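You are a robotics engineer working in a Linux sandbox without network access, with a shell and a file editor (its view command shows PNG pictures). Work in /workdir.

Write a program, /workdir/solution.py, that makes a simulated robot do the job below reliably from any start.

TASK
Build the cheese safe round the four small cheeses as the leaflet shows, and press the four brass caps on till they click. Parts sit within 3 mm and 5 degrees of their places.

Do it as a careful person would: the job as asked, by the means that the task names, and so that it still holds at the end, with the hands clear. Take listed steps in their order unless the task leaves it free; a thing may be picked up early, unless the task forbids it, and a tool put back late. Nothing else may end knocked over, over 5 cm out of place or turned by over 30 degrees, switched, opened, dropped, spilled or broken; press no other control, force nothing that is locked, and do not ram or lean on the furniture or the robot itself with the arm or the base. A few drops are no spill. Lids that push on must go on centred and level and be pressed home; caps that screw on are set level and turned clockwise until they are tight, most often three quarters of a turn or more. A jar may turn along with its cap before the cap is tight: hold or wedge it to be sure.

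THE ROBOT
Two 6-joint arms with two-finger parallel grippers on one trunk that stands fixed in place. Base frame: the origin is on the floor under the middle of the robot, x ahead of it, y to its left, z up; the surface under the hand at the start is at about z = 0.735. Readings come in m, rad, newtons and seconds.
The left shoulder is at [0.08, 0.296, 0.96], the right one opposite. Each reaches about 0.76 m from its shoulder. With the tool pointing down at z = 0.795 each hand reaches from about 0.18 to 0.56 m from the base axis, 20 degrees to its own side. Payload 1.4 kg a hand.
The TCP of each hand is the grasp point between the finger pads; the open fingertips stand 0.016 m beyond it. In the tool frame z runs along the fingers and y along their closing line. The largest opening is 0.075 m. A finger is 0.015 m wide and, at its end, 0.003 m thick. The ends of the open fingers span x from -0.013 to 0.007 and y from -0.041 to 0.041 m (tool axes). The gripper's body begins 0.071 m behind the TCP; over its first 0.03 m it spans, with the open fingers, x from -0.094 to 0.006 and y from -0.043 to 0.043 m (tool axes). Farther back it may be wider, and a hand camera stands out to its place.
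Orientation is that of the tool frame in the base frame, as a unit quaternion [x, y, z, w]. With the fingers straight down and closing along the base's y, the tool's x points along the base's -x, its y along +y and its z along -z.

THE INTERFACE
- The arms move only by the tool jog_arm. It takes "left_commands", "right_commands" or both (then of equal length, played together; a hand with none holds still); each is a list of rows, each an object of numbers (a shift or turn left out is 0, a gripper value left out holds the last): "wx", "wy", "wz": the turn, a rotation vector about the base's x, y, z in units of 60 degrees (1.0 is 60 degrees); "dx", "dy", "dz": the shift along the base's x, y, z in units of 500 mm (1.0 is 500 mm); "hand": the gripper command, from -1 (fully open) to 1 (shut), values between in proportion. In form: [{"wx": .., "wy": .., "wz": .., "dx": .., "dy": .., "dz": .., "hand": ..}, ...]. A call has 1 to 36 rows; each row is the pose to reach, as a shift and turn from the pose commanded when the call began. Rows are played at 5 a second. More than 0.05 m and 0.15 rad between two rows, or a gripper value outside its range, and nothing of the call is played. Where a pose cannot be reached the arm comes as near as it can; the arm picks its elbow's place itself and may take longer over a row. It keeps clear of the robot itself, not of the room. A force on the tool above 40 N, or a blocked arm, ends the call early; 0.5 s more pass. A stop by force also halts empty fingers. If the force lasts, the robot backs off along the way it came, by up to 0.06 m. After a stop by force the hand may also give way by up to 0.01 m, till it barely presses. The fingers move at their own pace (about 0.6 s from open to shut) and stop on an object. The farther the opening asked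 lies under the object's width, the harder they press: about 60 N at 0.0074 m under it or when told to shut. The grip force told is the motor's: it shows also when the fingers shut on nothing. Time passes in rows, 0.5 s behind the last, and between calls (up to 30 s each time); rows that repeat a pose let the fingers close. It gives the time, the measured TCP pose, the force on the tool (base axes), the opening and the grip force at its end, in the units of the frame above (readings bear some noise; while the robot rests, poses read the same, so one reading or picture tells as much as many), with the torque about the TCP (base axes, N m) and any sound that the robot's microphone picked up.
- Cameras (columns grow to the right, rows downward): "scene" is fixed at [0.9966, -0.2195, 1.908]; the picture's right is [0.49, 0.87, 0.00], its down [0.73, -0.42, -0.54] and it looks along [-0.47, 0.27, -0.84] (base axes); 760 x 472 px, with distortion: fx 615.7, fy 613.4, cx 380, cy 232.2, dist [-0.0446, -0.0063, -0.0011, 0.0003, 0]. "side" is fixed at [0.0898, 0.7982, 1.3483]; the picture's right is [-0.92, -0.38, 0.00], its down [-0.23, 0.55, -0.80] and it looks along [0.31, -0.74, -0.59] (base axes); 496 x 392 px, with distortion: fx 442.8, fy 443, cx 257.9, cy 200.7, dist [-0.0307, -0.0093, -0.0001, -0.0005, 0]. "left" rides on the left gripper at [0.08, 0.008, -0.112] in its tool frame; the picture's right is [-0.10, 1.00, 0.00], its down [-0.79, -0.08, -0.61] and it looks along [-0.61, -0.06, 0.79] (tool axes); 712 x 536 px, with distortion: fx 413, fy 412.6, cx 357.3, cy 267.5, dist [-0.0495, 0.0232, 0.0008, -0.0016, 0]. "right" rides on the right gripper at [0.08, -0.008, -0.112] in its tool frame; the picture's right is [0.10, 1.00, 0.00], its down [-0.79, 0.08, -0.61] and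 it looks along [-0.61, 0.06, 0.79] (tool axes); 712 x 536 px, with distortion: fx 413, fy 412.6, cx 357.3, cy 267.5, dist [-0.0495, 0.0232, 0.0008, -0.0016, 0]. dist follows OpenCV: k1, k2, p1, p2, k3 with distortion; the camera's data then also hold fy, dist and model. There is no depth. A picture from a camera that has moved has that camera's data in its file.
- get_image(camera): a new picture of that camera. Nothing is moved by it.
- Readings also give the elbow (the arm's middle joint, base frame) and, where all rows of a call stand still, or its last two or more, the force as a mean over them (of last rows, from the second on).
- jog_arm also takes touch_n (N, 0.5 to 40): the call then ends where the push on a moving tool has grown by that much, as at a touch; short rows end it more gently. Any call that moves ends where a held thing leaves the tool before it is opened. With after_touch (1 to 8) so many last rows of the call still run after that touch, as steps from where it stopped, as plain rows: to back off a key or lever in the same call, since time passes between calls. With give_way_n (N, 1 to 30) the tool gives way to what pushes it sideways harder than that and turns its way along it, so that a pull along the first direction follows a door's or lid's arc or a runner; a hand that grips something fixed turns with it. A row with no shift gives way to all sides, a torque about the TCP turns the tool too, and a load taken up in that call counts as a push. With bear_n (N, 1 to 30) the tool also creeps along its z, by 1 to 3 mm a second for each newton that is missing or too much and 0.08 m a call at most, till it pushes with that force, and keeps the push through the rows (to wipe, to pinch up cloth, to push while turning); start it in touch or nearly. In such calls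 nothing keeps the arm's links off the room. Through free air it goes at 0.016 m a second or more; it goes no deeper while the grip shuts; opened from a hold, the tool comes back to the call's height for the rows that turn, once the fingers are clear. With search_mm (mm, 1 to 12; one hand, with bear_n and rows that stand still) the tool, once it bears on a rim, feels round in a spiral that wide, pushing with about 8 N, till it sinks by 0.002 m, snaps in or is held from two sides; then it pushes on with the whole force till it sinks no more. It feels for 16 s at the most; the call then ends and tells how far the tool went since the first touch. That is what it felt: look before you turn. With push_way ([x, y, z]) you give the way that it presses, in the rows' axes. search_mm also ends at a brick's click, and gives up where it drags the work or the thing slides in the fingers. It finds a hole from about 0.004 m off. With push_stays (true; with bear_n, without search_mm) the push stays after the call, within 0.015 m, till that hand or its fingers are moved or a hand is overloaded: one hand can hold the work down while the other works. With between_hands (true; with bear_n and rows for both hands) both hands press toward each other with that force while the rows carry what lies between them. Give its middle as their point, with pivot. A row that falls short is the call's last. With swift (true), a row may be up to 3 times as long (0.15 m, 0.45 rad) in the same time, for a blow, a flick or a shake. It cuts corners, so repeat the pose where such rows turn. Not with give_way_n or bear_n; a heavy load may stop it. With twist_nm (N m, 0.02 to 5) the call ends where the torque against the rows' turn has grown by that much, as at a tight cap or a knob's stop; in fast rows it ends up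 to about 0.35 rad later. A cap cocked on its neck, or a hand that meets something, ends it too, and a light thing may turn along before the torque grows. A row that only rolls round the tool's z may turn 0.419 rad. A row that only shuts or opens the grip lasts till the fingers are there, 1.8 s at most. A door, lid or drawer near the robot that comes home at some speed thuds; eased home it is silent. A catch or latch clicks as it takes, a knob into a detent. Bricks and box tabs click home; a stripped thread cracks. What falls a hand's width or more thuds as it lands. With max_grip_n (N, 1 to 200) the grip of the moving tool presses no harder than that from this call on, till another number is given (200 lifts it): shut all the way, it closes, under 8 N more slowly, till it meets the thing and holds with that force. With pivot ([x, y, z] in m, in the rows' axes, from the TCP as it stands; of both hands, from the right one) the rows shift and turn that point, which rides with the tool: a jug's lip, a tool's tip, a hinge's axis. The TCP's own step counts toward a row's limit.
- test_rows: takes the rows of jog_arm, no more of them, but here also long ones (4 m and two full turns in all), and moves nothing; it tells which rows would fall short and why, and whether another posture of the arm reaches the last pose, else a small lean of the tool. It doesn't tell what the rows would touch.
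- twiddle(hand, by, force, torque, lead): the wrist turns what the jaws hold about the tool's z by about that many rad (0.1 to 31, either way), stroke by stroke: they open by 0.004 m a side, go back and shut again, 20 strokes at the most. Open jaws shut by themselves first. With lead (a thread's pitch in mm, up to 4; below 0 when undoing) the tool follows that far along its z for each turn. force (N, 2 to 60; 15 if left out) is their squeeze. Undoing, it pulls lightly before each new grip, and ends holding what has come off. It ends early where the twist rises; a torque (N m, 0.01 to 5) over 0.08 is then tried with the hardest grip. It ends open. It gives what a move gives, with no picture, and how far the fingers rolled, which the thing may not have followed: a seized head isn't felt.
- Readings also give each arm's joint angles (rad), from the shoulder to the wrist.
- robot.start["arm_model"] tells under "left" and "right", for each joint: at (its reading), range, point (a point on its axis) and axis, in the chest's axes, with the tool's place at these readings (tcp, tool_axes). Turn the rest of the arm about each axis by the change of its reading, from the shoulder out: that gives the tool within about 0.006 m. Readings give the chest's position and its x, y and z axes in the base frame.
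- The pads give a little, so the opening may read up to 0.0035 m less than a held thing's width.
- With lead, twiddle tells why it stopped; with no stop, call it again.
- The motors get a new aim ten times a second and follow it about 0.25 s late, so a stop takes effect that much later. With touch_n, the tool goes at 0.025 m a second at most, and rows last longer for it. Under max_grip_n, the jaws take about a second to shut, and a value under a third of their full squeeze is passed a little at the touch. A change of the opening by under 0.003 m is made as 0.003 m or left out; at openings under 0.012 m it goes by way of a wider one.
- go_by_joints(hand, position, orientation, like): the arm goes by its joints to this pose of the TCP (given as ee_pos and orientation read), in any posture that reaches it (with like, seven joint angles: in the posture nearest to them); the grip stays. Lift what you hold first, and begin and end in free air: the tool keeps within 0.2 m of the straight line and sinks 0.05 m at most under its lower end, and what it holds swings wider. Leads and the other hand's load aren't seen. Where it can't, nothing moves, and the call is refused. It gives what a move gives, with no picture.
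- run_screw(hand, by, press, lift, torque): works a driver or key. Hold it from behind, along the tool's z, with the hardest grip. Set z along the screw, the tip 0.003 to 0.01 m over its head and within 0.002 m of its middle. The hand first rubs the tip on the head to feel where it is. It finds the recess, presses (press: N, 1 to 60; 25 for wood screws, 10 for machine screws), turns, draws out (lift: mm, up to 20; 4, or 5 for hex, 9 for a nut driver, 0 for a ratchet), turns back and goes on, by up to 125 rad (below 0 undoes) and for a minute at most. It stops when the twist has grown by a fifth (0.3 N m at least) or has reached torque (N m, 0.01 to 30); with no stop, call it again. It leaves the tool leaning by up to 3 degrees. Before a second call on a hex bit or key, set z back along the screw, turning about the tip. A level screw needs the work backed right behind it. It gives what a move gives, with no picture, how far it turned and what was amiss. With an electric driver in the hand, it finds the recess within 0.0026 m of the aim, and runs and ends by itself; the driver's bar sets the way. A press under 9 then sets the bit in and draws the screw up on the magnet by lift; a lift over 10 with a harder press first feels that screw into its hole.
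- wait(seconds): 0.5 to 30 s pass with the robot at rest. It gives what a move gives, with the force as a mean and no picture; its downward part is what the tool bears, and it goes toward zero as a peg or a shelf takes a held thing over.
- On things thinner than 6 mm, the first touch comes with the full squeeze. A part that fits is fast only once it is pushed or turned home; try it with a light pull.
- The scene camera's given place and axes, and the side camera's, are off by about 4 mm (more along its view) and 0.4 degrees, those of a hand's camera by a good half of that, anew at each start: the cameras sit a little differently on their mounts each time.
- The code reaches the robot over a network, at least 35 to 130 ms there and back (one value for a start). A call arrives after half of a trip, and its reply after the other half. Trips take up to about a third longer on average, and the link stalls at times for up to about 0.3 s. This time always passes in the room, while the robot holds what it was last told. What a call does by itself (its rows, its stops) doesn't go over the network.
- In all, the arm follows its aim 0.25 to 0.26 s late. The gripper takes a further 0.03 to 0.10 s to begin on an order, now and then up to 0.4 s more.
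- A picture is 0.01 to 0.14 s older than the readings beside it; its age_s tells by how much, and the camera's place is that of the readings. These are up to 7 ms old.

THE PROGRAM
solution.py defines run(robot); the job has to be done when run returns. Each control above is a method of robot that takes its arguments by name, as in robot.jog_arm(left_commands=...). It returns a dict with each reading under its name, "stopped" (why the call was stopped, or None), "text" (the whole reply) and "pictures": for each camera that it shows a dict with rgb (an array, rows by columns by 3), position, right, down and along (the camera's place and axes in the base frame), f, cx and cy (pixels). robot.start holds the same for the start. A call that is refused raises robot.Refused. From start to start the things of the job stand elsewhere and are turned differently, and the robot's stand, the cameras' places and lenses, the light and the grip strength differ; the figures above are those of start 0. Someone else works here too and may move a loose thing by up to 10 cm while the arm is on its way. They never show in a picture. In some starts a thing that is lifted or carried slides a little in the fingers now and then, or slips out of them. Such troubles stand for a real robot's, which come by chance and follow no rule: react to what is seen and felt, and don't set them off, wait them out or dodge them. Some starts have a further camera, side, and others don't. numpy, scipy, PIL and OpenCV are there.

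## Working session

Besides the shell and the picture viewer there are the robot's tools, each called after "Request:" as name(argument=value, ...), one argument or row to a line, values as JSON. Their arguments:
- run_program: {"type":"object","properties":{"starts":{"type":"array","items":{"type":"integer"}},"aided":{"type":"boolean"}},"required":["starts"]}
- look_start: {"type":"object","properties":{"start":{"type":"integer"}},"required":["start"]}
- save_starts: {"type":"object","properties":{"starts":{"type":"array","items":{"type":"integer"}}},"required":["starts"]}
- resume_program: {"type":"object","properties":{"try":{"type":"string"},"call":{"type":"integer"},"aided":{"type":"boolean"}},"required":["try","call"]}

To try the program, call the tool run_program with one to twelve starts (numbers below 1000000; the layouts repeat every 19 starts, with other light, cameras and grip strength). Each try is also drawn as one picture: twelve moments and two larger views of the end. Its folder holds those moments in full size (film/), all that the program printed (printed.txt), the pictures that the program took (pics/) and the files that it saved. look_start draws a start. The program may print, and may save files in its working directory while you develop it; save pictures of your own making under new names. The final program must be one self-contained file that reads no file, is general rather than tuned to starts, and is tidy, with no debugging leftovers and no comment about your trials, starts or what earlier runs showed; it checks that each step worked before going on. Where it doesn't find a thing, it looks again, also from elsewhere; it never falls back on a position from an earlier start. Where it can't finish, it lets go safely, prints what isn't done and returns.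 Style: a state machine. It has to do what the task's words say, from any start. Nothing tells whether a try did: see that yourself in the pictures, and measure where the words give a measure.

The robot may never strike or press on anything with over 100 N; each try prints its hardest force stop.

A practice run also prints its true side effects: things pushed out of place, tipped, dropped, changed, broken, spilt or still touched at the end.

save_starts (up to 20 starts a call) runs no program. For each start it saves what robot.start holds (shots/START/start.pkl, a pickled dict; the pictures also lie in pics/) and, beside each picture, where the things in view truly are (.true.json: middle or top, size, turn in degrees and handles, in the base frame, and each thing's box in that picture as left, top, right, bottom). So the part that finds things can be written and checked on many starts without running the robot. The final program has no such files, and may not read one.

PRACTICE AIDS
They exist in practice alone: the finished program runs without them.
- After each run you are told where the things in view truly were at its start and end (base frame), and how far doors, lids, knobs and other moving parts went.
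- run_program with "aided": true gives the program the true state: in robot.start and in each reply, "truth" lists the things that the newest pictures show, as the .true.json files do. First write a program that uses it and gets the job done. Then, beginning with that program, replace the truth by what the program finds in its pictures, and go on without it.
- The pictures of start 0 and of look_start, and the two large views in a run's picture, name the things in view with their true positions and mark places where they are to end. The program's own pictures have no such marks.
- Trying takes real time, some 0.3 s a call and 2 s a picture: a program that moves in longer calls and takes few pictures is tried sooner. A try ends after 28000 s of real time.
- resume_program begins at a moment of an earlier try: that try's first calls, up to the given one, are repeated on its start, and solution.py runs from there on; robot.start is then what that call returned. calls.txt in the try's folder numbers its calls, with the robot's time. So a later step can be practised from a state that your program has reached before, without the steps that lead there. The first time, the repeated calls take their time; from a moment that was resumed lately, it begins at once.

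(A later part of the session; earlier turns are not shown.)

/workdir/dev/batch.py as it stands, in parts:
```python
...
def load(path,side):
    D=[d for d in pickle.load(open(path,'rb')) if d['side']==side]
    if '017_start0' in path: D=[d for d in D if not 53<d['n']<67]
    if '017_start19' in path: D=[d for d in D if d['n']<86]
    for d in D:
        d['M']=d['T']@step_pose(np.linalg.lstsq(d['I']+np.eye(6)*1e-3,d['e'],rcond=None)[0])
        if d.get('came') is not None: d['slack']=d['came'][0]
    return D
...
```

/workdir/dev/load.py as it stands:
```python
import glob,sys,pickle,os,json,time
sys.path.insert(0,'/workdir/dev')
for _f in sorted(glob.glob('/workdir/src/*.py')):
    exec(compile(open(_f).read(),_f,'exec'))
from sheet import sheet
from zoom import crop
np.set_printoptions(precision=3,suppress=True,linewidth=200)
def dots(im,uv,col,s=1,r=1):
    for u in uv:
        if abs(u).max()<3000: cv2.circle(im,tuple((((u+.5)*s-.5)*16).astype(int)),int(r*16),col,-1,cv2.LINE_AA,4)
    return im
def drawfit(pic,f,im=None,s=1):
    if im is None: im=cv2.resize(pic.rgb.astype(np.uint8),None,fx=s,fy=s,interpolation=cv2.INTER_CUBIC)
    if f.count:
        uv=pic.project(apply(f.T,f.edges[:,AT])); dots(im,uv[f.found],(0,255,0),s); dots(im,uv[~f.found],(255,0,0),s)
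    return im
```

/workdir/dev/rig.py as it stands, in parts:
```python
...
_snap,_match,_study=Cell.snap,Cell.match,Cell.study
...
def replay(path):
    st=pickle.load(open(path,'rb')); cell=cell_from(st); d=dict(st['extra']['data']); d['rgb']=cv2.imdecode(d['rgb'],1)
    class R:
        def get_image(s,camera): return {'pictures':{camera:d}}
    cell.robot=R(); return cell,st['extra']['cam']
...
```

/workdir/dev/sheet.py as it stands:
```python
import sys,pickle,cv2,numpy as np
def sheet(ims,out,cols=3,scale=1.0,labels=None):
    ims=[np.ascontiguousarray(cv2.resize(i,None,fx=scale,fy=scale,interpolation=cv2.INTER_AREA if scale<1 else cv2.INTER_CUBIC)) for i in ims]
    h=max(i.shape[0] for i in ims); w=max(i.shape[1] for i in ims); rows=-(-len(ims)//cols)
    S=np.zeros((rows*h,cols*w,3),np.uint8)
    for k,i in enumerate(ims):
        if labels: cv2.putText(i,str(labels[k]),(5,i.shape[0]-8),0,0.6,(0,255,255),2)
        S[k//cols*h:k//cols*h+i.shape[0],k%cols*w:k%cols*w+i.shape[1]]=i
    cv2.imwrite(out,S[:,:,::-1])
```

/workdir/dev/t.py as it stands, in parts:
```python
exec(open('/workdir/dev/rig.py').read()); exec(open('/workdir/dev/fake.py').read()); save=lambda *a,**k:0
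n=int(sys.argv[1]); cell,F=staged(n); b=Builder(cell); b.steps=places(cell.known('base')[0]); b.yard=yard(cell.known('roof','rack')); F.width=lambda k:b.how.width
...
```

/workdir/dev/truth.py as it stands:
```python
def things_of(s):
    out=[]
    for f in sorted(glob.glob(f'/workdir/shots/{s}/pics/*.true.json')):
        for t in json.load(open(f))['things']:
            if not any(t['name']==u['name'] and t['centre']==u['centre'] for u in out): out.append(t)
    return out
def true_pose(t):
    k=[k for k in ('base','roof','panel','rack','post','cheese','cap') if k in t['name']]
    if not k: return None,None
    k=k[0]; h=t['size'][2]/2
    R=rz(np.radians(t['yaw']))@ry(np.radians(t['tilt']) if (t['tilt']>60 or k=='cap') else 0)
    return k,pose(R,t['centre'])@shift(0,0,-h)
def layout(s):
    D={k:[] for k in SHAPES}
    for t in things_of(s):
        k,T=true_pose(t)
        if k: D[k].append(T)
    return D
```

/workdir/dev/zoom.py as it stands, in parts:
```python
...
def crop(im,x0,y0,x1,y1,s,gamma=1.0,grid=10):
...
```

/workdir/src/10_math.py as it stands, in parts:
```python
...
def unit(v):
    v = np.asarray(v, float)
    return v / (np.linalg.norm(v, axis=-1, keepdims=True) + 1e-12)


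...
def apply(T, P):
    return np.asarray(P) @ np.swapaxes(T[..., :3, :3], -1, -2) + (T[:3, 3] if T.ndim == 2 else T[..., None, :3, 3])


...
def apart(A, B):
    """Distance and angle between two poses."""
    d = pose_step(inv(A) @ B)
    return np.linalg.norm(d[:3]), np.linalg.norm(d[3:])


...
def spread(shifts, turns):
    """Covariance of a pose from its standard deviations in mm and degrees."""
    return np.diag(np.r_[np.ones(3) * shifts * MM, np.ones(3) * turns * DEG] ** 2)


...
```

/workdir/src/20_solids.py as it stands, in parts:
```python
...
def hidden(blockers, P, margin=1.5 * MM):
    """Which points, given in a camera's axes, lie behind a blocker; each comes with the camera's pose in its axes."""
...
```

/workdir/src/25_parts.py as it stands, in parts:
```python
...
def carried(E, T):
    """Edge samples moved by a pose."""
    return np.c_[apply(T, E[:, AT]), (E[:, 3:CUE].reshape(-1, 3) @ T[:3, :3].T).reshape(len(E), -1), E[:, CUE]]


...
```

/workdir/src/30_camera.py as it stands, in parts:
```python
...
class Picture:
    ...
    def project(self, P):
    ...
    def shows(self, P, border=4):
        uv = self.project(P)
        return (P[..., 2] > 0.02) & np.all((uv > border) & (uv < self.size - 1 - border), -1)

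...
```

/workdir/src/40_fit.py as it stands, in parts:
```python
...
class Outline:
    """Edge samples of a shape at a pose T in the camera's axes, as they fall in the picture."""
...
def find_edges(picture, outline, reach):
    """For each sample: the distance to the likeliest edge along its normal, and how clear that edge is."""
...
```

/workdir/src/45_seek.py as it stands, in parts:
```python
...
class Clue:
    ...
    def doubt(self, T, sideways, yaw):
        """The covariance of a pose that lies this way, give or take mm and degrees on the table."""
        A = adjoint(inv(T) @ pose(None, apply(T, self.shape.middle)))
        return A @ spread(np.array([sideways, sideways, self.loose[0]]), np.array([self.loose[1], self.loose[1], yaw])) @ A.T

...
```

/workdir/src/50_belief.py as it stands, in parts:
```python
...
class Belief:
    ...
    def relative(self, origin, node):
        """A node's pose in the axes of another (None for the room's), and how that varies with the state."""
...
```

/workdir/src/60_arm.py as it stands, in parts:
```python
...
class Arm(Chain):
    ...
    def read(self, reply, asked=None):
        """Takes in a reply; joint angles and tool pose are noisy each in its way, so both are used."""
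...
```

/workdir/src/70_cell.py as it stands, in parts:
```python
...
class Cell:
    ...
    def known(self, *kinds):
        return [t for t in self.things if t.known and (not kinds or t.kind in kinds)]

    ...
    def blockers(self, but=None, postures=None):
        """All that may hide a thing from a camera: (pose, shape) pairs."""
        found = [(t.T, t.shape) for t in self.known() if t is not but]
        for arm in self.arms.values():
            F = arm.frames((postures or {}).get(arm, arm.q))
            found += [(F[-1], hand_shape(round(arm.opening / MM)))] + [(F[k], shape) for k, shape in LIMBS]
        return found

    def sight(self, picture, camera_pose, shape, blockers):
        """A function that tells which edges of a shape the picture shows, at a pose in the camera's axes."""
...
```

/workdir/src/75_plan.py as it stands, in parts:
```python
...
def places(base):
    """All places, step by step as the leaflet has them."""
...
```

```bash
cd /workdir; cat src/80_build*; cat dev/rig.py dev/lg.sh dev/show.py
```

```text
# ---------------------------------------------------------------- the job

class Builder:
    """The state machine: each state is a method that does one step, checks it and returns the next state."""

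    def __init__(self, cell):
        self.cell, self.steps, self.move = cell, None, None
        self.glances = collections.Counter()

    def begin(self):
        """Takes stock with the fixed cameras, and lets each hand's camera find its bearings on the base."""
        cell = self.cell
        for name, picture in cell.lenses.items():
            if name in SIDES:
                cell.see_fingers(picture)
        for name in sorted(cell.lenses, key=lambda name: (name in SIDES, name)):
            cell.scan(cell.lenses[name])
        return self.overview

    def overview(self):
        """With both arms out of the way, the fixed cameras look for what is missing."""
        cell = self.cell
        for arm in cell.arms.values():
            arm.rest()
        for name in cell.lenses:
            if name not in SIDES:
                cell.scan(cell.snap(name))
        for arm in cell.arms.values():
            for base in cell.known("base"):
                cell.glance(base.middle, base, [arm])
        return self.survey

    def survey(self):
        """The hands' cameras look closely at what is only guessed, and all over the table for what is missing."""
        cell = self.cell
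        guessed = [t for t in cell.known() if not t.sure and self.glances[t] < 4]
        if guessed:
            self.glances[guessed[0]] += 1
            cell.glance(guessed[0].middle, guessed[0])
        elif len(cell.known()) < len(cell.things) and cell.unseen.any():
            k = np.argmin(np.linalg.norm(PATCHES - (0.45, 0, TABLE), axis=1) + ~cell.unseen)
            cell.glance(PATCHES[k])
            cell.unseen[k] = False
        else:
            if not self.steps:
                self.steps, self.yard = places(cell.known("base")[0]), yard(cell.known("roof", "rack"))
            return self.choose
        return self.survey

    def choose(self):
        """Picks the next move of the leaflet's next step."""
        at = next((k for k, step in enumerate(self.steps) if not all(place.thing for place in step)), None)
        if at is None:
            return self.finish
        self.move = move = self.early_move(at) or self.next_move(at)
        self.arm, self.thing, self.how = move.arm, move.thing, move.how
        note("move", self.thing.kind, self.arm.side, round(move.cost, 1), self.thing.T[:3, 3], self.seat()[:3, 3], type(move.place).__name__,
             "tilt", round(lean(self.thing.T @ move.grip @ pose(DOWN)) / DEG), round(lean(self.seat() @ move.hold @ pose(DOWN)) / DEG), move.grip[:3, 3] / MM, move.short)
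        return self.reach

    def loose(self, kind):
        return [t for t in self.cell.known(kind) if not t.home]

    def early_move(self, at):
        """A part that the growing safe would put out of reach is fetched before."""
        for k in range(at + 1, len(self.steps)):
            before = sum(self.steps[:k], [])
            for thing in self.loose(self.steps[k][0].kind):
                if thing.kind in ("cheese", "cap") and not thing.handy:
                    with self.cell.when_filled(before):
                        thing.handy = can_take(self.cell, thing)
                    move = None if thing.handy else detour(self.cell, thing, self.steps[k], before, self.yard)
                    if move and np.isfinite(move.cost):
                        return move
        return None

    def next_move(self, at):
        """Of the open places the hardest comes first, with the part that suits it best.
        Where no part can go straight there, one goes by way of another place or of a spot on the table."""
        cell, step, kind = self.cell, self.steps[at], self.steps[at][0].kind
        moves = [Move(cell, self.loose(kind), place) for place in step if not place.thing]
        if kind in ("post", "panel"):
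            set_ = [place.thing for place in step if place.thing]
            moves = [m if np.isfinite(m.cost) else Move(cell, set_, m.place) for m in moves]
        good = [m for m in moves if np.isfinite(m.cost)]
        if good:
            return max(good, key=lambda m: (m.thing.home, m.cost))
        for thing in self.loose(kind) if kind not in ("post", "panel") else ():
            move = detour(cell, thing, [m.place for m in moves], [], self.yard)
            if np.isfinite(move.cost):
                return move
        raise Trouble("no way to put a " + kind)

    def approach(self):
        """Brings the hand, opened just enough, above its grip."""
        arm, how = self.arm, self.how
        if how.wide < arm.opening:
            arm.grip(how.wide)
        arm.go(moved(self.thing.T @ self.move.grip, UP * (how.lift + 0.015)))
        if how.wide > arm.opening + 0.002:
            arm.grip(how.wide)

    def reach(self):
        """From above the part, makes sure that it is still where it was."""
        cell, arm, thing, before = self.cell, self.arm, self.thing, self.thing.T
        self.approach()
        picture = cell.snap(arm.side)
        if thing.kind == "cap":
            thing.sure = False
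            cell.scan(picture)
        elif cell.study(picture, thing).get(thing) is False:
            cell.lose(thing)
            cell.scan(picture)
        way, turn = apart(before @ self.move.grip, thing.T @ self.move.grip)
        note("reach", thing.known, way / MM, turn / DEG)
        if not thing.known:
            return self.overview
        return self.grasp if way < 0.008 and turn < 12 * DEG else self.choose

    def close_in(self):
        arm, thing, how, grip = self.arm, self.thing, self.how, self.move.grip
        arm.line(moved(thing.T @ grip, UP * 0.007))
        self.cell.look(arm.side, thing)
        miss = arm.settle(thing.T @ grip, np.zeros(3), 1.5 * MM, 3, 0.7)
        arm.grip(0, how.force)
        note("grasp miss", miss / MM, "opening", arm.opening / MM, arm.squeeze)
        if not self.holding():
            raise Trouble("missed the " + thing.kind)

    def holding(self):
        return -0.005 < self.arm.opening - self.how.width < 0.008

    def grasp(self):
        arm, thing, how, move = self.arm, self.thing, self.how, self.move
        self.close_in()
        for place in sum(self.steps, []):
            if place.thing is thing:
                place.thing = None
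        thing.hand_to(arm)
        arm.held, thing.home = thing, False
        thing.shape = SHAPES.get("shaded " + thing.kind, thing.shape)
        thing.local = inv(move.hold) @ move.grip @ thing.local
        thing.local[1, 3] -= apply(thing.local, move.hold[:3, 3])[1]
        thing.loosen(thing.play(1.2) + spread(0.3, 0.8))
        arm.line(moved(arm.T, UP * how.lift), 0.008)
        self.cell.look(arm.side, thing)
        note("in hand", pose_step(thing.local @ move.hold) * U)
        return self.set_down if isinstance(move.place, Station) else self.carry

    def seat(self):
        return self.move.place.seats()[self.move.turn]

    def tool_at(self, height):
        """Where the tool is when its load is this high above the seat."""
        return moved(self.seat(), UP * height) @ inv(self.thing.local)

    def offset(self):
        return pose_step(inv(self.seat()) @ self.thing.T)

    def sight_load(self, *cameras):
        for camera in cameras:
            self.cell.look(camera, self.thing, *self.move.place.beside())
            note("   offset", self.offset() * U, np.sqrt(np.diag(self.cell.belief.doubt(self.move.place.beside()[0], self.thing))) * U)

    def set_down(self):
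        """Puts the load on the table, and looks how it has come to lie."""
        cell, arm, thing = self.cell, self.arm, self.thing
        T = moved(self.seat(), UP * self.move.short) @ self.move.hold
        arm.go(moved(T, UP * HOVER))
        cell.look(arm.side, thing)
        arm.line(T, 0.008)
        arm.settle(T, np.zeros(3), 3 * MM, 1, 0.7)
        arm.grip(self.how.wide, self.how.force)
        thing.hand_to(None)
        arm.held, thing.shape = None, SHAPES[thing.kind]
        arm.line(moved(arm.T, UP * 0.05))
        cell.lose(thing)
        cell.scan(cell.snap(arm.side))
        return self.survey

    def carry(self):
        arm, thing, place = self.arm, self.thing, self.move.place
        arm.go(self.tool_at(place.entry + HOVER))
        thing.loosen(thing.play(0.5))
        self.sight_load(arm.side)
        arm.line(self.tool_at(place.entry + 0.012))
        arm.claims = [arm.joints_for(self.tool_at(h))[0] for h in (place.entry / 2, 0)]
        self.watched = self.cell.watch(arm.other, thing, place.beside(), self.seat()[:3, 3] + UP * (place.entry + 0.01))
        self.eyes = [arm.other.side] * self.watched + [arm.side]
        self.sight_load(*self.eyes)
        return self.tuck if thing.kind in ("rack", "post") else self.lower

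    def push(self, T, point, force):
        return self.arm.pushing(self.arm.joints_for(T)[0], apply(T, point), force)

    def tuck(self):
        """A square foot into a square hole: tilted, one corner dips in, slides into the hole's corner, and the rest follows."""
        arm, thing, seat = self.arm, self.thing, self.seat()
        half, tilt, dip = {"post": (6, 10 * DEG, -0.001), "rack": (55.5, 7 * DEG, -0.007)}[thing.kind]

        def at(corner, height, back, tilt):
            low, way = np.r_[corner * half * MM, 0], unit(np.r_[corner, 0])
            T = pose(rot(np.cross(UP, way) * tilt), low - way * back + UP * (self.move.place.entry + height))
            return seat @ T @ pose(None, -low) @ inv(thing.local)

        costs = awkwardness(arm, np.array([at(c, 0, 0, tilt) for c in CORNERS]), self.how.width, [thing], -1)
        corner = CORNERS[np.argmin(costs + self.cell.rng.uniform(0, 0.3, 4))]
        tip, way = apply(thing.local, np.r_[corner * half * MM, 0]), seat[:3, :3] @ unit(np.r_[corner, 0])
        arm.line(at(corner, 0.006, 0.0045, tilt))
        arm.settle(at(corner, 0.006, 0.0045, tilt), tip, 1.2 * MM, 3, 0.7)
        arm.steer(self.push(at(corner, dip, 0.0045, tilt), tip, -3 * UP), step=0.004)
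        note("touch", self.offset() * U, arm.force)
        slid = self.push(at(corner, dip, 0, tilt), tip, 3 * way - 3.5 * UP)
        arm.steer(slid, *[slid + a * SHAKE for a in (0.5, -0.5, 0.5, -0.5, 0)], step=0.006)
        note("slide", self.offset() * U, arm.force)
        arm.steer(self.push(at(corner, min(dip, -0.003), 0, 0), tip, 1.5 * way - 5 * UP), step=0.006)
        note("right", self.offset() * U, arm.force)
        return self.press_home

    def lower(self):
        """Lines the load up just above where it enters, and lets it sink."""
        arm, thing, entry = self.arm, self.thing, self.move.place.entry
        foot = thing.local[:3, 3]
        for _ in range(4):
            start = arm.nodded(arm.joints_for(self.tool_at(entry))[0], foot, -0.006)
            arm.settle(arm.frames(start)[-1], foot, 0.6 * MM, 4, 0.7)
            self.sight_load(*self.eyes)
            foot = thing.local[:3, 3]
            height = self.offset()[2] - entry
            miss = pose_step(inv(self.tool_at(entry) @ thing.local) @ arm.frames(arm.nodded(arm.q, foot, height))[-1] @ thing.local)
            note("miss", miss * U)
            if np.linalg.norm(miss[:2]) < {"cheese": 1.8, "roof": 1.5, "cap": 1.3}.get(thing.kind, 0.9) * MM:
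                break
        arm.steer(arm.nodded(arm.joints_for_reported(arm.aim), foot, height + 0.007), step=0.003)
        note("nod", self.offset() * U, arm.force)
        return self.press_home

    def press_home(self):
        arm, thing, entry, short = self.arm, self.thing, self.move.place.entry, self.move.short
        foot, force = thing.local[:3, 3], {"cheese": 1.5, "cap": 2}.get(thing.kind, 7)
        height = max(short, min(entry - 0.012, self.offset()[2] - 0.008)) if entry > 0.03 else short
        aim = self.push(self.tool_at(height), foot, -force * UP * (height == 0))
        arm.steer(aim, *[aim + a * SHAKE for a in (0.6, -0.6, 0.6, -0.6, 0)], step=0.005)
        note("press", self.offset() * U, arm.force)
        if height > short:
            if self.offset()[2] > entry - 0.006:
                raise Trouble("stuck")
            arm.line(self.tool_at(short), 0.008)
            arm.steer(self.push(self.tool_at(short), foot, -4 * UP * (short == 0)), step=0.005)
            note("down", self.offset() * U, arm.force)
        arm.steer(arm.joints_for(self.tool_at(max(short, self.offset()[2])))[0], step=0.008)
        thing.loosen(thing.play(1))
        self.sight_load(*self.eyes)
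        if self.offset()[2] > short + 0.004:
            raise Trouble("stuck")
        return self.release

    def release(self):
        arm, thing, how, place = self.arm, self.thing, self.how, self.move.place
        arm.grip(how.ajar, how.force)
        arm.held, arm.claims = None, []
        thing.reset(inv(place.carrier.thing.T) @ self.seat(), spread(np.array([1.5, 1.5, 1.5]), 1.5), place.carrier.thing)
        arm.line(moved(arm.T, UP * 0.04))
        self.sight_load(*self.eyes)
        place.thing, thing.home = thing, True
        return self.clinch if thing.kind == "cap" else self.choose

    def clinch(self):
        """Takes the cap anew from above, and presses harder and harder until it clicks."""
        cell, thing, how = self.cell, self.thing, HANDLING["cap"]
        costs = {arm: cost_to_take(arm, thing, how, thing.T) + how.costs for arm in cell.arms.values()}
        self.arm = arm = min(costs, key=lambda arm: costs[arm].min())
        self.how, self.move.grip = how, how.grips[costs[arm].argmin()]
        note("clinch", arm.side, costs[arm].min(), lean(self.move.grip @ pose(DOWN)) / DEG)
        self.approach()
        cell.look(arm.side, thing)
        self.close_in()
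        T, q = arm.T, arm.q
        for force in (8, 14, 20, 26, 31):
            stopped = arm.steer(arm.pushing(q, thing.T[:3, 3], -force * UP), step=0.012)
            note("clinch", force, stopped, (arm.T[:3, 3] - T[:3, 3]) / MM, arm.force, [k for k in arm.reply if "ound" in k], arm.reply["text"][-200:])
            if "click" in arm.reply["text"] or stopped:
                break
        arm.steer(arm.q, step=0.015)
        arm.grip(how.ajar)
        arm.line(moved(arm.T, UP * 0.04))
        self.sight_load(arm.side)
        return self.choose

    def recover(self):
        arm = self.arm
        if arm.held and self.holding():
            arm.line(moved(arm.T, UP * max(0.01, self.move.place.entry + 0.02 - self.offset()[2])), 0.008)
            self.thing.loosen(self.thing.play(2))
            return self.carry
        return None

    def finish(self):
        for arm in self.cell.arms.values():
            arm.rest()
# development rig: loads the sources, adds logging, state files and truth helpers
exec(open('/workdir/dev/load.py').read()); exec(open('/workdir/dev/truth.py').read())
import copy
U=np.array([1e3]*3+[1/DEG]*3)
np.set_printoptions(precision=2,suppress=True,linewidth=220)
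_log=open('log.txt','w') if '/runs/' in os.getcwd() or not os.getcwd().endswith('workdir') else sys.stdout
CALLS=[0]
def log(*a): print('[%d]'%CALLS[0],*a,file=_log,flush=True)
class Counted:
    def __init__(s,r,n=0): s.r=r; s.start=r.start; s.Refused=r.Refused; CALLS[0]=n; s.last=r.start
    def __getattr__(s,k):
        f=getattr(s.r,k)
        def g(**kw):
            out=f(**kw); CALLS[0]+=1; s.last=out; return out
        return g
def add_thing(cell,k,T,cov):
    th=next(t for t in cell.things if t.kind==k and not t.known); th.reset(T,cov); th.known=th.sure=True; cell.chart(); return th
def seed_from_truth(cell):
    for t in cell.robot.start['truth']:
        k,T=true_pose(t)
        if k:
            tilt=0.05 if k in('base','roof','rack') else 1.0 if t['tilt']==0 else 12
            A=adjoint(shift(0,0,.013*(k=='cheese')))
            add_thing(cell,k,T,A@spread(np.array([.5,.5,.3]),np.array([tilt,tilt,.01 if k in('cheese','cap') else .5]))@A.T)
ALLSHAPES=list(SHAPES.values())+[c.shape for v in CLUES.values() for c in v]
def state_of(cell):
    nodes=cell.belief.nodes; S=[]
    for n in nodes:
        d={k:(('node',nodes.index(v)) if any(v is m for m in nodes) else v) for k,v in n.__dict__.items() if k not in('belief','cell','shape','reply')}
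        if hasattr(n,'shape'): d['shape']=ALLSHAPES.index(n.shape)
        S.append((type(n).__name__,d))
    return dict(cov=cell.belief.cov,nodes=S,cameras={k:nodes.index(v) for k,v in cell.cameras.items()},things=[nodes.index(t) for t in cell.things],call=CALLS[0],more={k:v for k,v in cell.__dict__.items() if k in('decoys','unseen')})
def cell_from(st,robot=None):
    cell=Cell.__new__(Cell); cell.robot=robot; cell.belief=B=Belief(); cell.rng=np.random.default_rng(0); B.cov=st['cov'].copy()
    B.nodes=[globals()[c].__new__(globals()[c]) for c,d in st['nodes']]
    for n,(c,d) in zip(B.nodes,st['nodes']):
        n.belief=B
        for k,v in d.items(): setattr(n,k,B.nodes[v[1]] if isinstance(v,tuple) and len(v)==2 and isinstance(v[0],str) and v[0]=='node' else v.copy() if isinstance(v,np.ndarray) else v)
        if c=='Arm': n.cell=cell
        if c=='Thing': n.handy=d.get('handy',False); n.shape=ALLSHAPES[n.shape]
    cell.arms={n.side:n for n in B.nodes if isinstance(n,Arm)}; cell.left,cell.right=cell.arms['left'],cell.arms['right']
    cell.cameras={k:B.nodes[i] for k,i in st['cameras'].items()}; cell.things=[B.nodes[i] for i in st['things']]
    cell.__dict__.update(copy.deepcopy(st['more'])); cell.imagined=[]; cell.chart(); lenses(cell)
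    return cell
def save(cell,name,**extra): pickle.dump(dict(state_of(cell),extra=extra),open(name,'wb'))
def name_of(cell,t): return '%s%d'%(t.kind,[u for u in cell.things if u.kind==t.kind].index(t))
_snap,_match,_study=Cell.snap,Cell.match,Cell.study
FITS=[]
def snap(cell,cam):
    data=cell.robot.get_image(camera=cam)['pictures'][cam]; cell.pic=Picture(cam,data)
    if _log is not sys.stdout: save(cell,'s%04d.pkl'%CALLS[0],cam=cam,data={k:(cv2.imencode('.png',v)[1] if k=='rgb' else v) for k,v in data.items()})
    return cell.pic
def match(cell,pic,t,more=0):
    f=_match(cell,pic,t,more); FITS.append((t,f,pose_step(inv(cell.belief.relative(cell.cameras[pic.camera],t)[0])@f.T)*U)); return f
def study(cell,pic,*wanted):
    FITS.clear(); t0=time.process_time(); seen=_study(cell,pic,*wanted); cam=pic.camera
    log('look',cam,'%.1fs'%(time.process_time()-t0),' | '.join('%s%s n%d s%.2f x%.0f d%.1f,%.1f,%.1f r%.1f'%('' if seen.get(t) else '!',name_of(cell,t),f.count,f.share,f.surprise,*d[:3],np.linalg.norm(d[3:])) for t,f,d in FITS))
    im=cv2.resize(pic.rgb.astype(np.uint8),None,fx=1.5,fy=1.5,interpolation=cv2.INTER_CUBIC)
    for t,f in {t:f for t,f,d in FITS}.items(): drawfit(pic,f,im,1.5)
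    cell.overlay=im
    if _log is not sys.stdout: cv2.imwrite('l%04d.jpg'%CALLS[0],im[:,:,::-1])
    return seen
Cell.snap,Cell.match,Cell.study=snap,match,study
def replay(path):
    st=pickle.load(open(path,'rb')); cell=cell_from(st); d=dict(st['extra']['data']); d['rgb']=cv2.imdecode(d['rgb'],1)
    class R:
        def get_image(s,camera): return {'pictures':{camera:d}}
    cell.robot=R(); return cell,st['extra']['cam']
def resume(robot,path):
    st=pickle.load(open(glob.glob('/workdir/runs/'+path)[0],'rb')); return cell_from(st,Counted(robot,st['call'])),st['extra']
note=log
def lenses(cell):
    st=pickle.load(open('/workdir/shots/0/start.pkl','rb')); cell.lenses={k:Picture(k,v) for k,v in st['pictures'].items()}
def save_builder(b,state):
    cell=b.cell; ix=lambda t: None if t is None else cell.things.index(t); P=sum(b.steps,[]) if b.steps else []
    d={k:v for k,v in b.__dict__.items() if k not in('cell','steps','move','arm','thing','how','glances')}
    H=lambda h:[k for k in HANDLING if HANDLING[k] is h][0]
    m=None if not b.move else {k:(v.side if k=='arm' else ix(v) if k=='thing' else H(v) if k=='how' else (P.index(v) if v in P else v.poses) if k=='place' else v) for k,v in b.move.__dict__.items()}
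    save(cell,'b%04d.pkl'%CALLS[0],state=state.__name__,placed=[ix(p.thing) for p in P],move=m,rest=d)
def load_builder(robot,path):
    cell,ex=resume(robot,path); b=Builder(cell); b.__dict__.update(ex['rest']); b.steps=places(cell.known('base')[0]) if ex['placed'] else None; P=sum(b.steps or [],[])
    for p,i in zip(P,ex['placed']): p.thing=None if i is None else cell.things[i]
    if ex['move']:
        b.move=m=Move.__new__(Move); m.__dict__.update(ex['move']); m.arm=b.arm=cell.arms[m.arm]; m.thing=b.thing=cell.things[m.thing]
        m.place=P[m.place] if isinstance(m.place,int) else Station(m.place); m.how=b.how=HANDLING[m.how]
    return b,getattr(b,ex['state'])
def drive(b,state,stop=lambda b,s:False):
    bad=0
    while state:
        save_builder(b,state); log('==',state.__name__)
        if stop(b,state): return
        try: state=state()
        except Trouble as e:
            log('TROUBLE',e); print('TROUBLE',CALLS[0],e); bad+=1; state=b.recover if bad<6 else None
def compare(cell,n):
    D=layout(n%19); out=[]; B=cell.known('base')
    for k,c in KIT.items():
        K=cell.known(k)
        if len(K)<c: out.append('MISS %s x%d'%(k,c-len(K)))
        out+=['UNSURE '+k for t in K if not t.sure]
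        for T in D.get(k,[]):
            if not K: continue
            m=SHAPES[k].middle; t=min(K,key=lambda t:np.linalg.norm(apply(t.T,m)-apply(T,m))); d=apply(t.T,m)-apply(T,m)
            if B: d-=(B[0].T[:3,3]-D['base'][0][:3,3])*[1,1,0]
            e=np.linalg.norm(d)*1000
            a=np.degrees(np.arccos(np.clip(t.T[:3,2]@T[:3,2],-1,1))) if k=='cap' else abs(lean(t.T)/DEG-[u['tilt'] for u in things_of(n%19) if 'cheese' in u['name'] and np.linalg.norm(u['centre']-apply(T,m))<.005][0]) if k=='cheese' else abs(wrap(heading(t.T[:3,0])-heading(T[:3,0]),np.pi if k in('rack','panel') else np.pi/2))/DEG
            if e>5 or a>(8 if k in('cap','cheese') else 2): out.append('%s e%.0f a%.0f'%(k,e,a))
    return out
def which(cell):
    B=cell.known('base')[0].T[:2,3]; R=cell.known('roof')[0].T[:2,3]
    return min(range(19),key=lambda n:np.linalg.norm(layout(n)['base'][0][:2,3]-B)+np.linalg.norm(layout(n)['roof'][0][:2,3]-R))
#!/bin/bash
# lg.sh [run] : short log of a run
d=$(ls -d /workdir/runs/${1}* | tail -1); echo $d
python3 - "$d" "${2:-0}" "${3:-99999}" <<'PY'
import sys,re
for l in open(sys.argv[1]+'/log.txt'):
    m=re.match(r'\[(\d+)\]',l)
    if m and not int(sys.argv[2])<=int(m[1])<=int(sys.argv[3]): continue
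    if ' look ' in l: l=re.sub(r' n\d+ s0?([\d.]+) x(\d+) d\S+ r\S+',lambda m:' '+m[1]+('x'+m[2] if int(m[2])>9 else ''),l).replace(' | ',' ')
    print(re.sub(r'  +',' ',l.rstrip())[:170])
PY
tail -4 $d/printed.txt
import sys,glob,cv2,numpy as np
# show.py RUN n n n ... : sheet of look overlays
d=sorted(glob.glob('/workdir/runs/%s*'%sys.argv[1]))[-1]; ims=[]
for n in sys.argv[2:]:
    im=cv2.imread('%s/l%04d.jpg'%(d,int(n))); im=cv2.resize(im,(800,602),interpolation=cv2.INTER_AREA); cv2.putText(im,n,(5,20),0,.7,(0,255,255),2); ims.append(im)
c=1 if len(ims)==1 else 2 if len(ims)<5 else 3
while len(ims)%c: ims.append(ims[0]*0)
S=np.vstack([np.hstack(ims[i:i+c]) for i in range(0,len(ims),c)]); s=min(1,1500/S.shape[1])
cv2.imwrite('/workdir/v/a.png',cv2.resize(S,None,fx=s,fy=s,interpolation=cv2.INTER_AREA))
```

```bash
cd /workdir; dev/lg.sh 022_start0 372 402 | cut -c1-200; cat dev/truth.py dev/load.py dev/zoom.py; cp runs/022_start0/l0398.jpg v/a.jpg
```

```text
/workdir/runs/022_start0
[372] look right 0.2s roof0 .60 base0 .48 post2 .68 panel1 .77 post1 .64 base0 .49 base0 .73x24
[372] offset [-1.6 9.97 -0.14 -0.8 -0.22 -0.06] [1.78 1. 1.42 0.54 1.06 0.63]
[373] look left 0.2s panel1 .60 !panel0 .44 !post3 .43x14 post2 .12 post2 .12 post2 .79x20
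[373] offset [-1.7 5.03 0.98 -0.28 0.35 0.1 ] [1.12 0.73 0.81 0.31 0.41 0.29]
[373] == release
[376] look right 0.2s !roof0 .54 panel1 .71 base0 .79 post2 .93 post1 .46 post1 .46 post1 .55 post1 .93
[376] offset [-0.66 -1.09 1.22 0.02 -0.26 -0.52] [1.28 0.92 1.48 0.3 0.78 0.53]
[377] look left 0.1s panel1 .98 !panel0 .31 !post3 .46x18 post1 .94
[377] offset [-1.52 -0.85 -0.11 -0.13 0.43 0.07] [0.69 0.75 0.77 0.28 0.29 0.29]
[377] == choose
[377] move panel left 0.3 [0.38 0.39 0.74] [0.37 0.12 0.76] Place tilt 20 19 [ 0. 0. 107.] 0.0
[377] == reach
[380] look left 0.1s panel3 .75 panel2 .87
[380] reach True 0.01121476696017944 0.0054100476388398685
[380] == grasp
[382] look left 0.1s panel2 .70 panel3 .66
[386] grasp miss [ 0.26 0.61 -0.2 ] opening 10.9 59.9
[388] look left 0.1s panel2 .95 panel3 .68
[388] in hand [-0.41 -0.24 0.08 -0.37 -1.12 0.09]
[388] == carry
[391] look left 0.1s roof0 .87 panel2 .72 panel1 .74 panel0 .65
[391] offset [ -3.84 4.61 134.85 0.34 0.75 0.37] [1.15 0.69 0.72 0.29 0.41 0.38]
[394] look right 0.3s panel2 .60 roof0 1.00 base0 .51 post2 .61 post0 .29 base0 .52 base0 .72 post0 .42 post0 .87x10
[394] offset [ 4.37 0.99 120.05 0.05 1.09 -0.23] [1.31 1.09 0.99 0.24 0.47 0.71]
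[395] look left 0.1s roof0 .87 panel2 .74 !panel1 .36 panel0 .63 post2 .76
[395] offset [ 4.38 0.97 119.74 0.06 1.26 -0.2 ] [1.09 1.02 0.83 0.23 0.44 0.7 ]
[395] == lower
[398] look right 0.2s panel2 .61 base0 .59 roof0 1.00 post2 .72x21 post0 .72
[398] offset [ 0.23 1.07 115.89 0.69 -0.98 -0.41] [1.04 0.79 0.76 0.18 0.35 0.52]
[399] look left 0.1s panel2 .68 roof0 .86 !panel1 .37x11 panel0 .65 post2 .95
[399] offset [ 0.1 1.06 115.61 0.68 -0.95 -0.46] [0.94 0.76 0.69 0.18 0.35 0.51]
[399] miss [ 0.07 -0.61 0. -0.15 -0.44 -0.46]
[400] nod [ 0.03 0.62 108.21 -0.34 -0.42 -0.22] [-1.62 1. 0.08]
[400] == press_home
[401] press [ 1.09 0.36 107.95 0.81 -0.9 0.43] [-1.14 0.04 4.1 ]
[401] TROUBLE stuck
[401] == recover
[402] == carry
TROUBLE 511 stuck
TROUBLE 549 stuck
TROUBLE 583 stuck
583 1730 115
def things_of(s):
    out=[]
    for f in sorted(glob.glob(f'/workdir/shots/{s}/pics/*.true.json')):
        for t in json.load(open(f))['things']:
            if not any(t['name']==u['name'] and t['centre']==u['centre'] for u in out): out.append(t)
    return out
def true_pose(t):
    k=[k for k in ('base','roof','panel','rack','post','cheese','cap') if k in t['name']]
    if not k: return None,None
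    k=k[0]; h=t['size'][2]/2
    R=rz(np.radians(t['yaw']))@ry(np.radians(t['tilt']) if (t['tilt']>60 or k=='cap') else 0)
    return k,pose(R,t['centre'])@shift(0,0,-h)
def layout(s):
    D={k:[] for k in SHAPES}
    for t in things_of(s):
        k,T=true_pose(t)
        if k: D[k].append(T)
    return D
import glob,sys,pickle,os,json,time
sys.path.insert(0,'/workdir/dev')
for _f in sorted(glob.glob('/workdir/src/*.py')):
    exec(compile(open(_f).read(),_f,'exec'))
from sheet import sheet
from zoom import crop
np.set_printoptions(precision=3,suppress=True,linewidth=200)
def dots(im,uv,col,s=1,r=1):
    for u in uv:
        if abs(u).max()<3000: cv2.circle(im,tuple((((u+.5)*s-.5)*16).astype(int)),int(r*16),col,-1,cv2.LINE_AA,4)
    return im
def drawfit(pic,f,im=None,s=1):
    if im is None: im=cv2.resize(pic.rgb.astype(np.uint8),None,fx=s,fy=s,interpolation=cv2.INTER_CUBIC)
    if f.count:
        uv=pic.project(apply(f.T,f.edges[:,AT])); dots(im,uv[f.found],(0,255,0),s); dots(im,uv[~f.found],(255,0,0),s)
    return im
import cv2,numpy as np
def crop(im,x0,y0,x1,y1,s,gamma=1.0,grid=10):
    c=cv2.resize(im[y0:y1,x0:x1],None,fx=s,fy=s,interpolation=cv2.INTER_CUBIC)
    if gamma!=1: c=(255*(c/255.)**gamma).astype(np.uint8)
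    c=np.ascontiguousarray(c)
    if grid:
        for x in range(-(-x0//grid)*grid,x1,grid):
            X=int((x-x0+.5)*s); cv2.line(c,(X,0),(X,6),(255,0,255),1)
            if x%(2*grid)==0: cv2.putText(c,str(x),(X-10,17),0,0.35,(255,0,255),1)
        for y in range(-(-y0//grid)*grid,y1,grid):
            Y=int((y-y0+.5)*s); cv2.line(c,(0,Y),(6,Y),(255,0,255),1)
            if y%(2*grid)==0: cv2.putText(c,str(y),(8,Y+4),0,0.35,(255,0,255),1)
    return c
```

View /workdir/v/a.jpg

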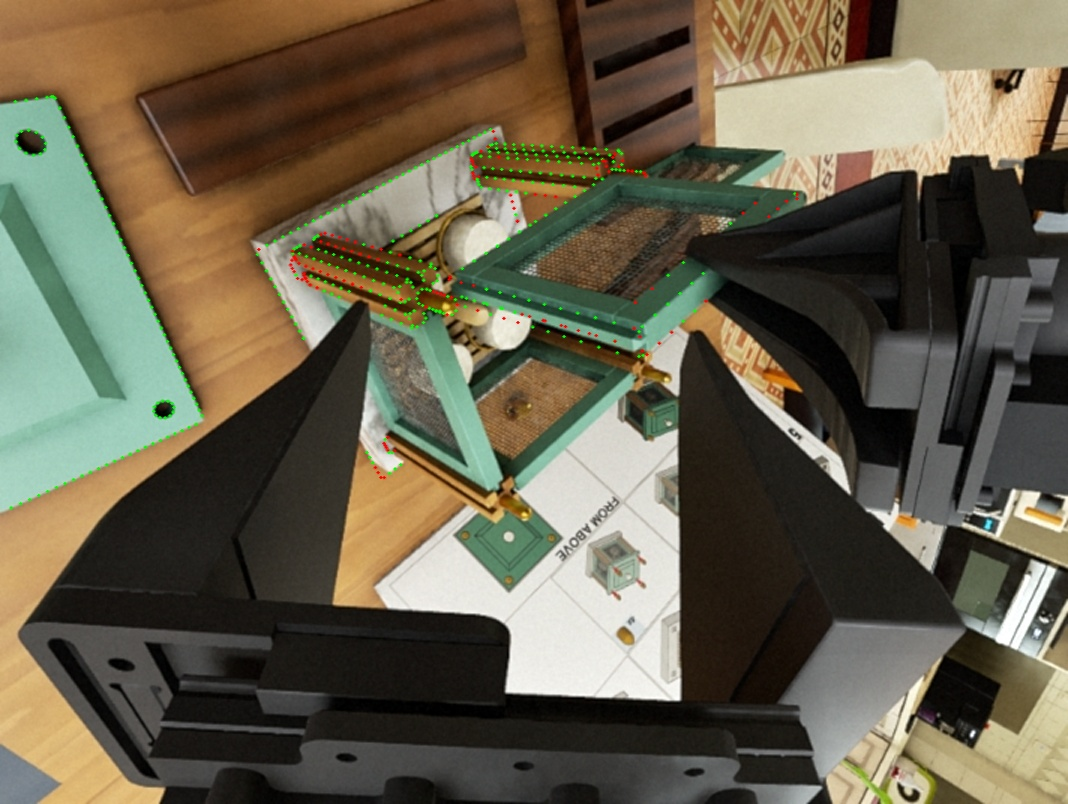

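```bash
cd /workdir; cat > dev/t5.py <<'E'
exec(open('/workdir/dev/rig.py').read())
import glob
# crops round the panel's bottom corners in the nearest views
out=[]
for f in sorted(glob.glob('runs/022_start*/s0*.pkl')):
    st=pickle.load(open(f,'rb'))
    if st['call']<280: continue
    cell,cam=replay(f); arm=[a for a in cell.arms.values() if a.held]
    if not arm or arm[0].held.kind!='panel' or arm[0].side==cam: continue
    t=arm[0].held; T=cell.belief.relative(cell.cameras[cam],t)[0]; pic=_snap(cell,cam)
    for s in (1,-1):
        P=apply(T,np.array([[.061*s,0,0.002]])); eye=inv(T)[:3,3]
        if pic.shows(P,30)[0] and not hidden([(inv(A)@cell.cameras[cam].T,sh) for A,sh in cell.blockers(t)],P)[0]:
            out.append((P[0,2],f,pic.project(P)[0],pic.rgb.astype(np.uint8),eye))
out.sort(key=lambda o:o[0]); ims=[]; seen=[]
for d,f,uv,im,eye in out:
    if any(np.linalg.norm(eye-e)<.03 for e in seen): continue
    seen.append(eye); x,y=uv.astype(int); print(f,round(d,3),eye)
    ims.append(crop(im,x-28,y-28,x+28,y+28,6,0.8,0))
    if len(ims)==8: break
while len(ims)<8: ims.append(ims[0]*0)
cv2.imwrite('v/a.png',np.vstack([np.hstack(ims[:4]),np.hstack(ims[4:])])[:,:,::-1])
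E
OMP_NUM_THREADS=1 python3 dev/t5.py
```

```text
runs/022_start10/s0336.pkl 0.259 [0.13 0.18 0.13]
runs/022_start0/s0554.pkl 0.264 [-0.15 -0.23  0.16]
runs/022_start10/s0372.pkl 0.274 [0.12 0.25 0.16]
runs/022_start0/s0430.pkl 0.28 [ 0.18 -0.12  0.23]
runs/022_start0/s0318.pkl 0.305 [ 0.07 -0.22  0.23]
runs/022_start0/s0365.pkl 0.394 [-0.04 -0.21  0.36]
```

View /workdir/v/a.png

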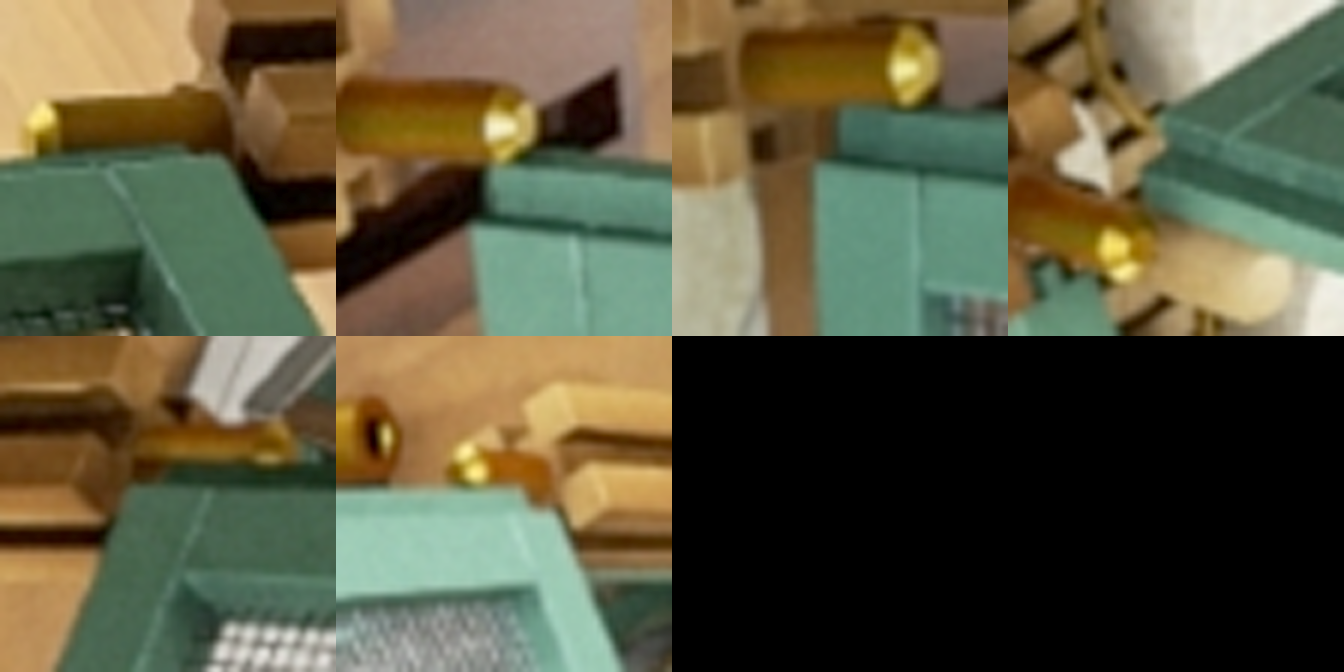

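```bash
cd /workdir; cat > dev/edges.py <<'E'
# per-edge-class statistics of the safe, seen as one rigid body
exec(open('/workdir/dev/rig.py').read())
import gc,collections
def label(kind,e,eye):
    p=np.abs(e[AT])/MM; a=np.abs(e[ALONG]).argmax(); cue='WGLBDA'[int(e[CUE])]; z=e[2]/MM
    if kind=='base':
        m=p[:2].max(); k=p[:2].argmax(); near=eye[k]*np.sign(e[k])>m*MM
        return ('outer' if m>85 else 'socket' if m>60 else 'recess')+(' vert' if a==2 else ' z%d'%round(z))+(' near' if near else ' far')+' '+cue
    if kind=='post':
        if z>125.5: return 'pin '+cue
        if a==2:
            out=unit(np.r_[e[:2],0]); v=unit(eye-e[AT])
            if p[:2].min()>10: 
                n=(eye[:2]*np.sign(e[:2])>.011).sum(); return 'corner %d '%n+cue
            return 'groove '+cue
        return 'z%d '%round(z)+('rim ' if p[:2].min()>3.5 else 'slot ')+cue
    if kind=='panel':
        side='front' if eye[1]*np.sign(e[1])>p[1]*MM else 'back'
        if a==2: return 'vert x%d %s %s '%(round(p[0]),side,'end' if eye[0]*np.sign(e[0])>p[0]*MM else '')+cue
        return ('long' if a==0 else 'cross')+' z%d %s '%(round(z),side)+cue
    return kind+' '+cue
S=collections.defaultdict(list); shares=[]
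files=sorted(glob.glob(sys.argv[1] if len(sys.argv)>1 else 'runs/022_start*0/s0*.pkl'))
for f in files[::int(sys.argv[2]) if len(sys.argv)>2 else 2]:
    cell,cam=replay(f)
    if cam not in SIDES or not cell.known('base'): continue
    for t in cell.things:
        if t.kind in('base','post','panel'): t.shape=SHAPES[t.kind]
    base=cell.known('base')[0]; P=sum(places(base)[2:4],[]); members=[base]
    for t in cell.known('post','panel'):
        if t.home:
            seats=np.vstack([p.seats() for p in P if p.kind==t.kind]); t.local=inv(base.T)@min(seats,key=lambda T:sum(apart(T,t.T)*np.array([1,.02]))); t.parent=base; members.append(t)
    if len(members)<3: continue
    pic=_snap(cell,cam); eye=cell.cameras[cam]
    sights=[(np.eye(4) if t is base else t.local,cell.sight(pic,eye.T,t.shape,cell.blockers(t))) for t in members]
    vis=lambda T:np.vstack([carried(v(T@L),L) if len(v(T@L)) else np.zeros((0,13)) for L,v in sights])
    fit=Fit(pic,vis,cell.belief.relative(eye,base)[0],cell.belief.doubt(eye,base)+spread(2,.5),cell.rng)
    if fit.count<60: continue
    shares.append(fit.share)
    def stats(t,T,E,tag=''):
        if len(E)<3: return
        o=Outline(pic,E,T); off,clear=find_edges(pic,o,2.5); rng_=np.linalg.norm(apply(T,E[:,AT]),axis=1)/pic.focal[0]/MM
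        for e,d,c,r in zip(E,off,clear,rng_): S[tag+t.kind+' '+label(t.kind,e,inv(T)[:3,3])].append((d,c,d*r))
    for t,(L,v) in zip(members,sights): stats(t,fit.T@L,v(fit.T@L))
    for arm in cell.arms.values():
        if arm.held and arm.held.kind=='panel':
            g=_match(cell,pic,arm.held,spread(2,.7))
            if g.count>20: stats(arm.held,g.T,g.edges,'own ' if arm.side==cam else 'held ')
    del cell,pic; gc.collect()
print('share',np.percentile(shares,[0,10,50,90]),len(shares))
for k in sorted(S):
    A=np.array(S[k]); ok=(A[:,1]>.3)&(np.abs(A[:,0])<1); cl=A[:,1]>.3
    if len(A)>25: print('%-42s n%5d clear %.2f found %.2f bias %+.2f sd %.2f mm'%(k,len(A),cl.mean(),ok.mean(),np.median(A[cl,2]) if cl.any() else 0,A[cl,2].std() if cl.any() else 0))
E
OMP_NUM_THREADS=1 python3 dev/edges.py
```

```text
share [0.48 0.69 0.83 0.94] 76
base outer z28 far W                       n 1255 clear 0.98 found 0.96 bias +0.13 sd 0.27 mm
base outer z28 near W                      n 1085 clear 0.81 found 0.69 bias -0.05 sd 0.78 mm
base recess z28 far L                      n   37 clear 0.81 found 0.65 bias +0.14 sd 0.59 mm
base recess z28 near L                     n  220 clear 1.00 found 0.98 bias +0.11 sd 0.32 mm
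base socket z28 far W                      n   75 clear 1.00 found 1.00 bias +0.12 sd 0.12 mm
base socket z28 near W                     n   90 clear 1.00 found 1.00 bias +0.07 sd 0.13 mm
held panel cross z109 back L               n   32 clear 0.97 found 0.59 bias -0.04 sd 0.72 mm
held panel cross z109 front L              n   40 clear 0.62 found 0.57 bias -0.05 sd 0.39 mm
held panel long z0 front G                 n  254 clear 0.93 found 0.79 bias +0.03 sd 0.72 mm
held panel long z109 back L                n   89 clear 0.64 found 0.55 bias -0.12 sd 0.56 mm
held panel long z109 front L               n  106 clear 0.84 found 0.67 bias -0.09 sd 0.68 mm
held panel long z97 front G                n   95 clear 0.64 found 0.15 bias -0.82 sd 0.94 mm
held panel vert x58 front end A            n  206 clear 0.91 found 0.78 bias +0.06 sd 0.63 mm
held panel vert x64 back end A             n  187 clear 0.99 found 0.81 bias +0.09 sd 0.64 mm
held panel vert x64 front  G               n   80 clear 0.93 found 0.62 bias +0.10 sd 0.91 mm
held panel vert x64 front end A            n  184 clear 1.00 found 0.82 bias -0.01 sd 0.61 mm
held panel vert x64 front end G            n  136 clear 0.91 found 0.71 bias -0.04 sd 0.73 mm
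own panel cross z109 back L                n   96 clear 0.90 found 0.79 bias +0.00 sd 0.33 mm
own panel cross z109 front L               n   72 clear 0.92 found 0.79 bias -0.02 sd 0.35 mm
own panel long z109 back L                 n  232 clear 0.60 found 0.53 bias -0.00 sd 0.23 mm
own panel long z109 front L                n  172 clear 0.88 found 0.55 bias -0.01 sd 0.37 mm
own panel vert x58 back end A              n  159 clear 1.00 found 0.91 bias +0.01 sd 0.15 mm
own panel vert x58 front end A             n  155 clear 0.97 found 0.71 bias -0.01 sd 0.22 mm
own panel vert x64 back end A              n  113 clear 0.98 found 0.32 bias -0.28 sd 0.15 mm
own panel vert x64 front end A             n  115 clear 0.98 found 0.69 bias -0.10 sd 0.23 mm
panel cross z109 back L                    n  186 clear 0.98 found 0.61 bias +0.17 sd 0.72 mm
panel cross z109 front L                   n  200 clear 0.93 found 0.54 bias +0.56 sd 0.62 mm
panel long z0 front G                      n  286 clear 0.82 found 0.71 bias +0.34 sd 0.66 mm
panel long z109 back L                     n 1109 clear 0.57 found 0.51 bias +0.10 sd 0.57 mm
panel long z109 front L                    n 1131 clear 0.91 found 0.89 bias -0.00 sd 0.27 mm
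panel long z97 front G                     n  732 clear 0.86 found 0.37 bias -0.81 sd 0.50 mm
panel vert x58 back end A                  n   26 clear 1.00 found 0.88 bias +0.01 sd 0.46 mm
panel vert x58 front end A                 n   65 clear 0.78 found 0.43 bias -0.55 sd 0.75 mm
panel vert x64 front  G                    n  136 clear 0.79 found 0.42 bias +0.66 sd 0.94 mm
post corner 0 A                            n   54 clear 0.98 found 0.83 bias -0.16 sd 0.33 mm
post corner 1 A                            n 1885 clear 0.98 found 0.85 bias +0.24 sd 0.58 mm
post corner 2 A                            n 1086 clear 0.96 found 0.77 bias +0.05 sd 0.79 mm
post groove B                              n   61 clear 0.98 found 0.89 bias +0.05 sd 0.35 mm
post groove L                              n 3314 clear 0.92 found 0.82 bias -0.11 sd 0.61 mm
post pin B                                 n 2069 clear 0.97 found 0.81 bias +0.05 sd 0.52 mm
post z125 rim A                            n 1551 clear 0.99 found 0.86 bias +0.04 sd 0.55 mm
post z125 slot A                           n 1468 clear 0.99 found 0.89 bias -0.12 sd 0.47 mm
post z125 slot B                           n  461 clear 0.98 found 0.87 bias +0.33 sd 0.35 mm
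post z15 rim A                             n  439 clear 0.98 found 0.80 bias +0.35 sd 0.71 mm
```

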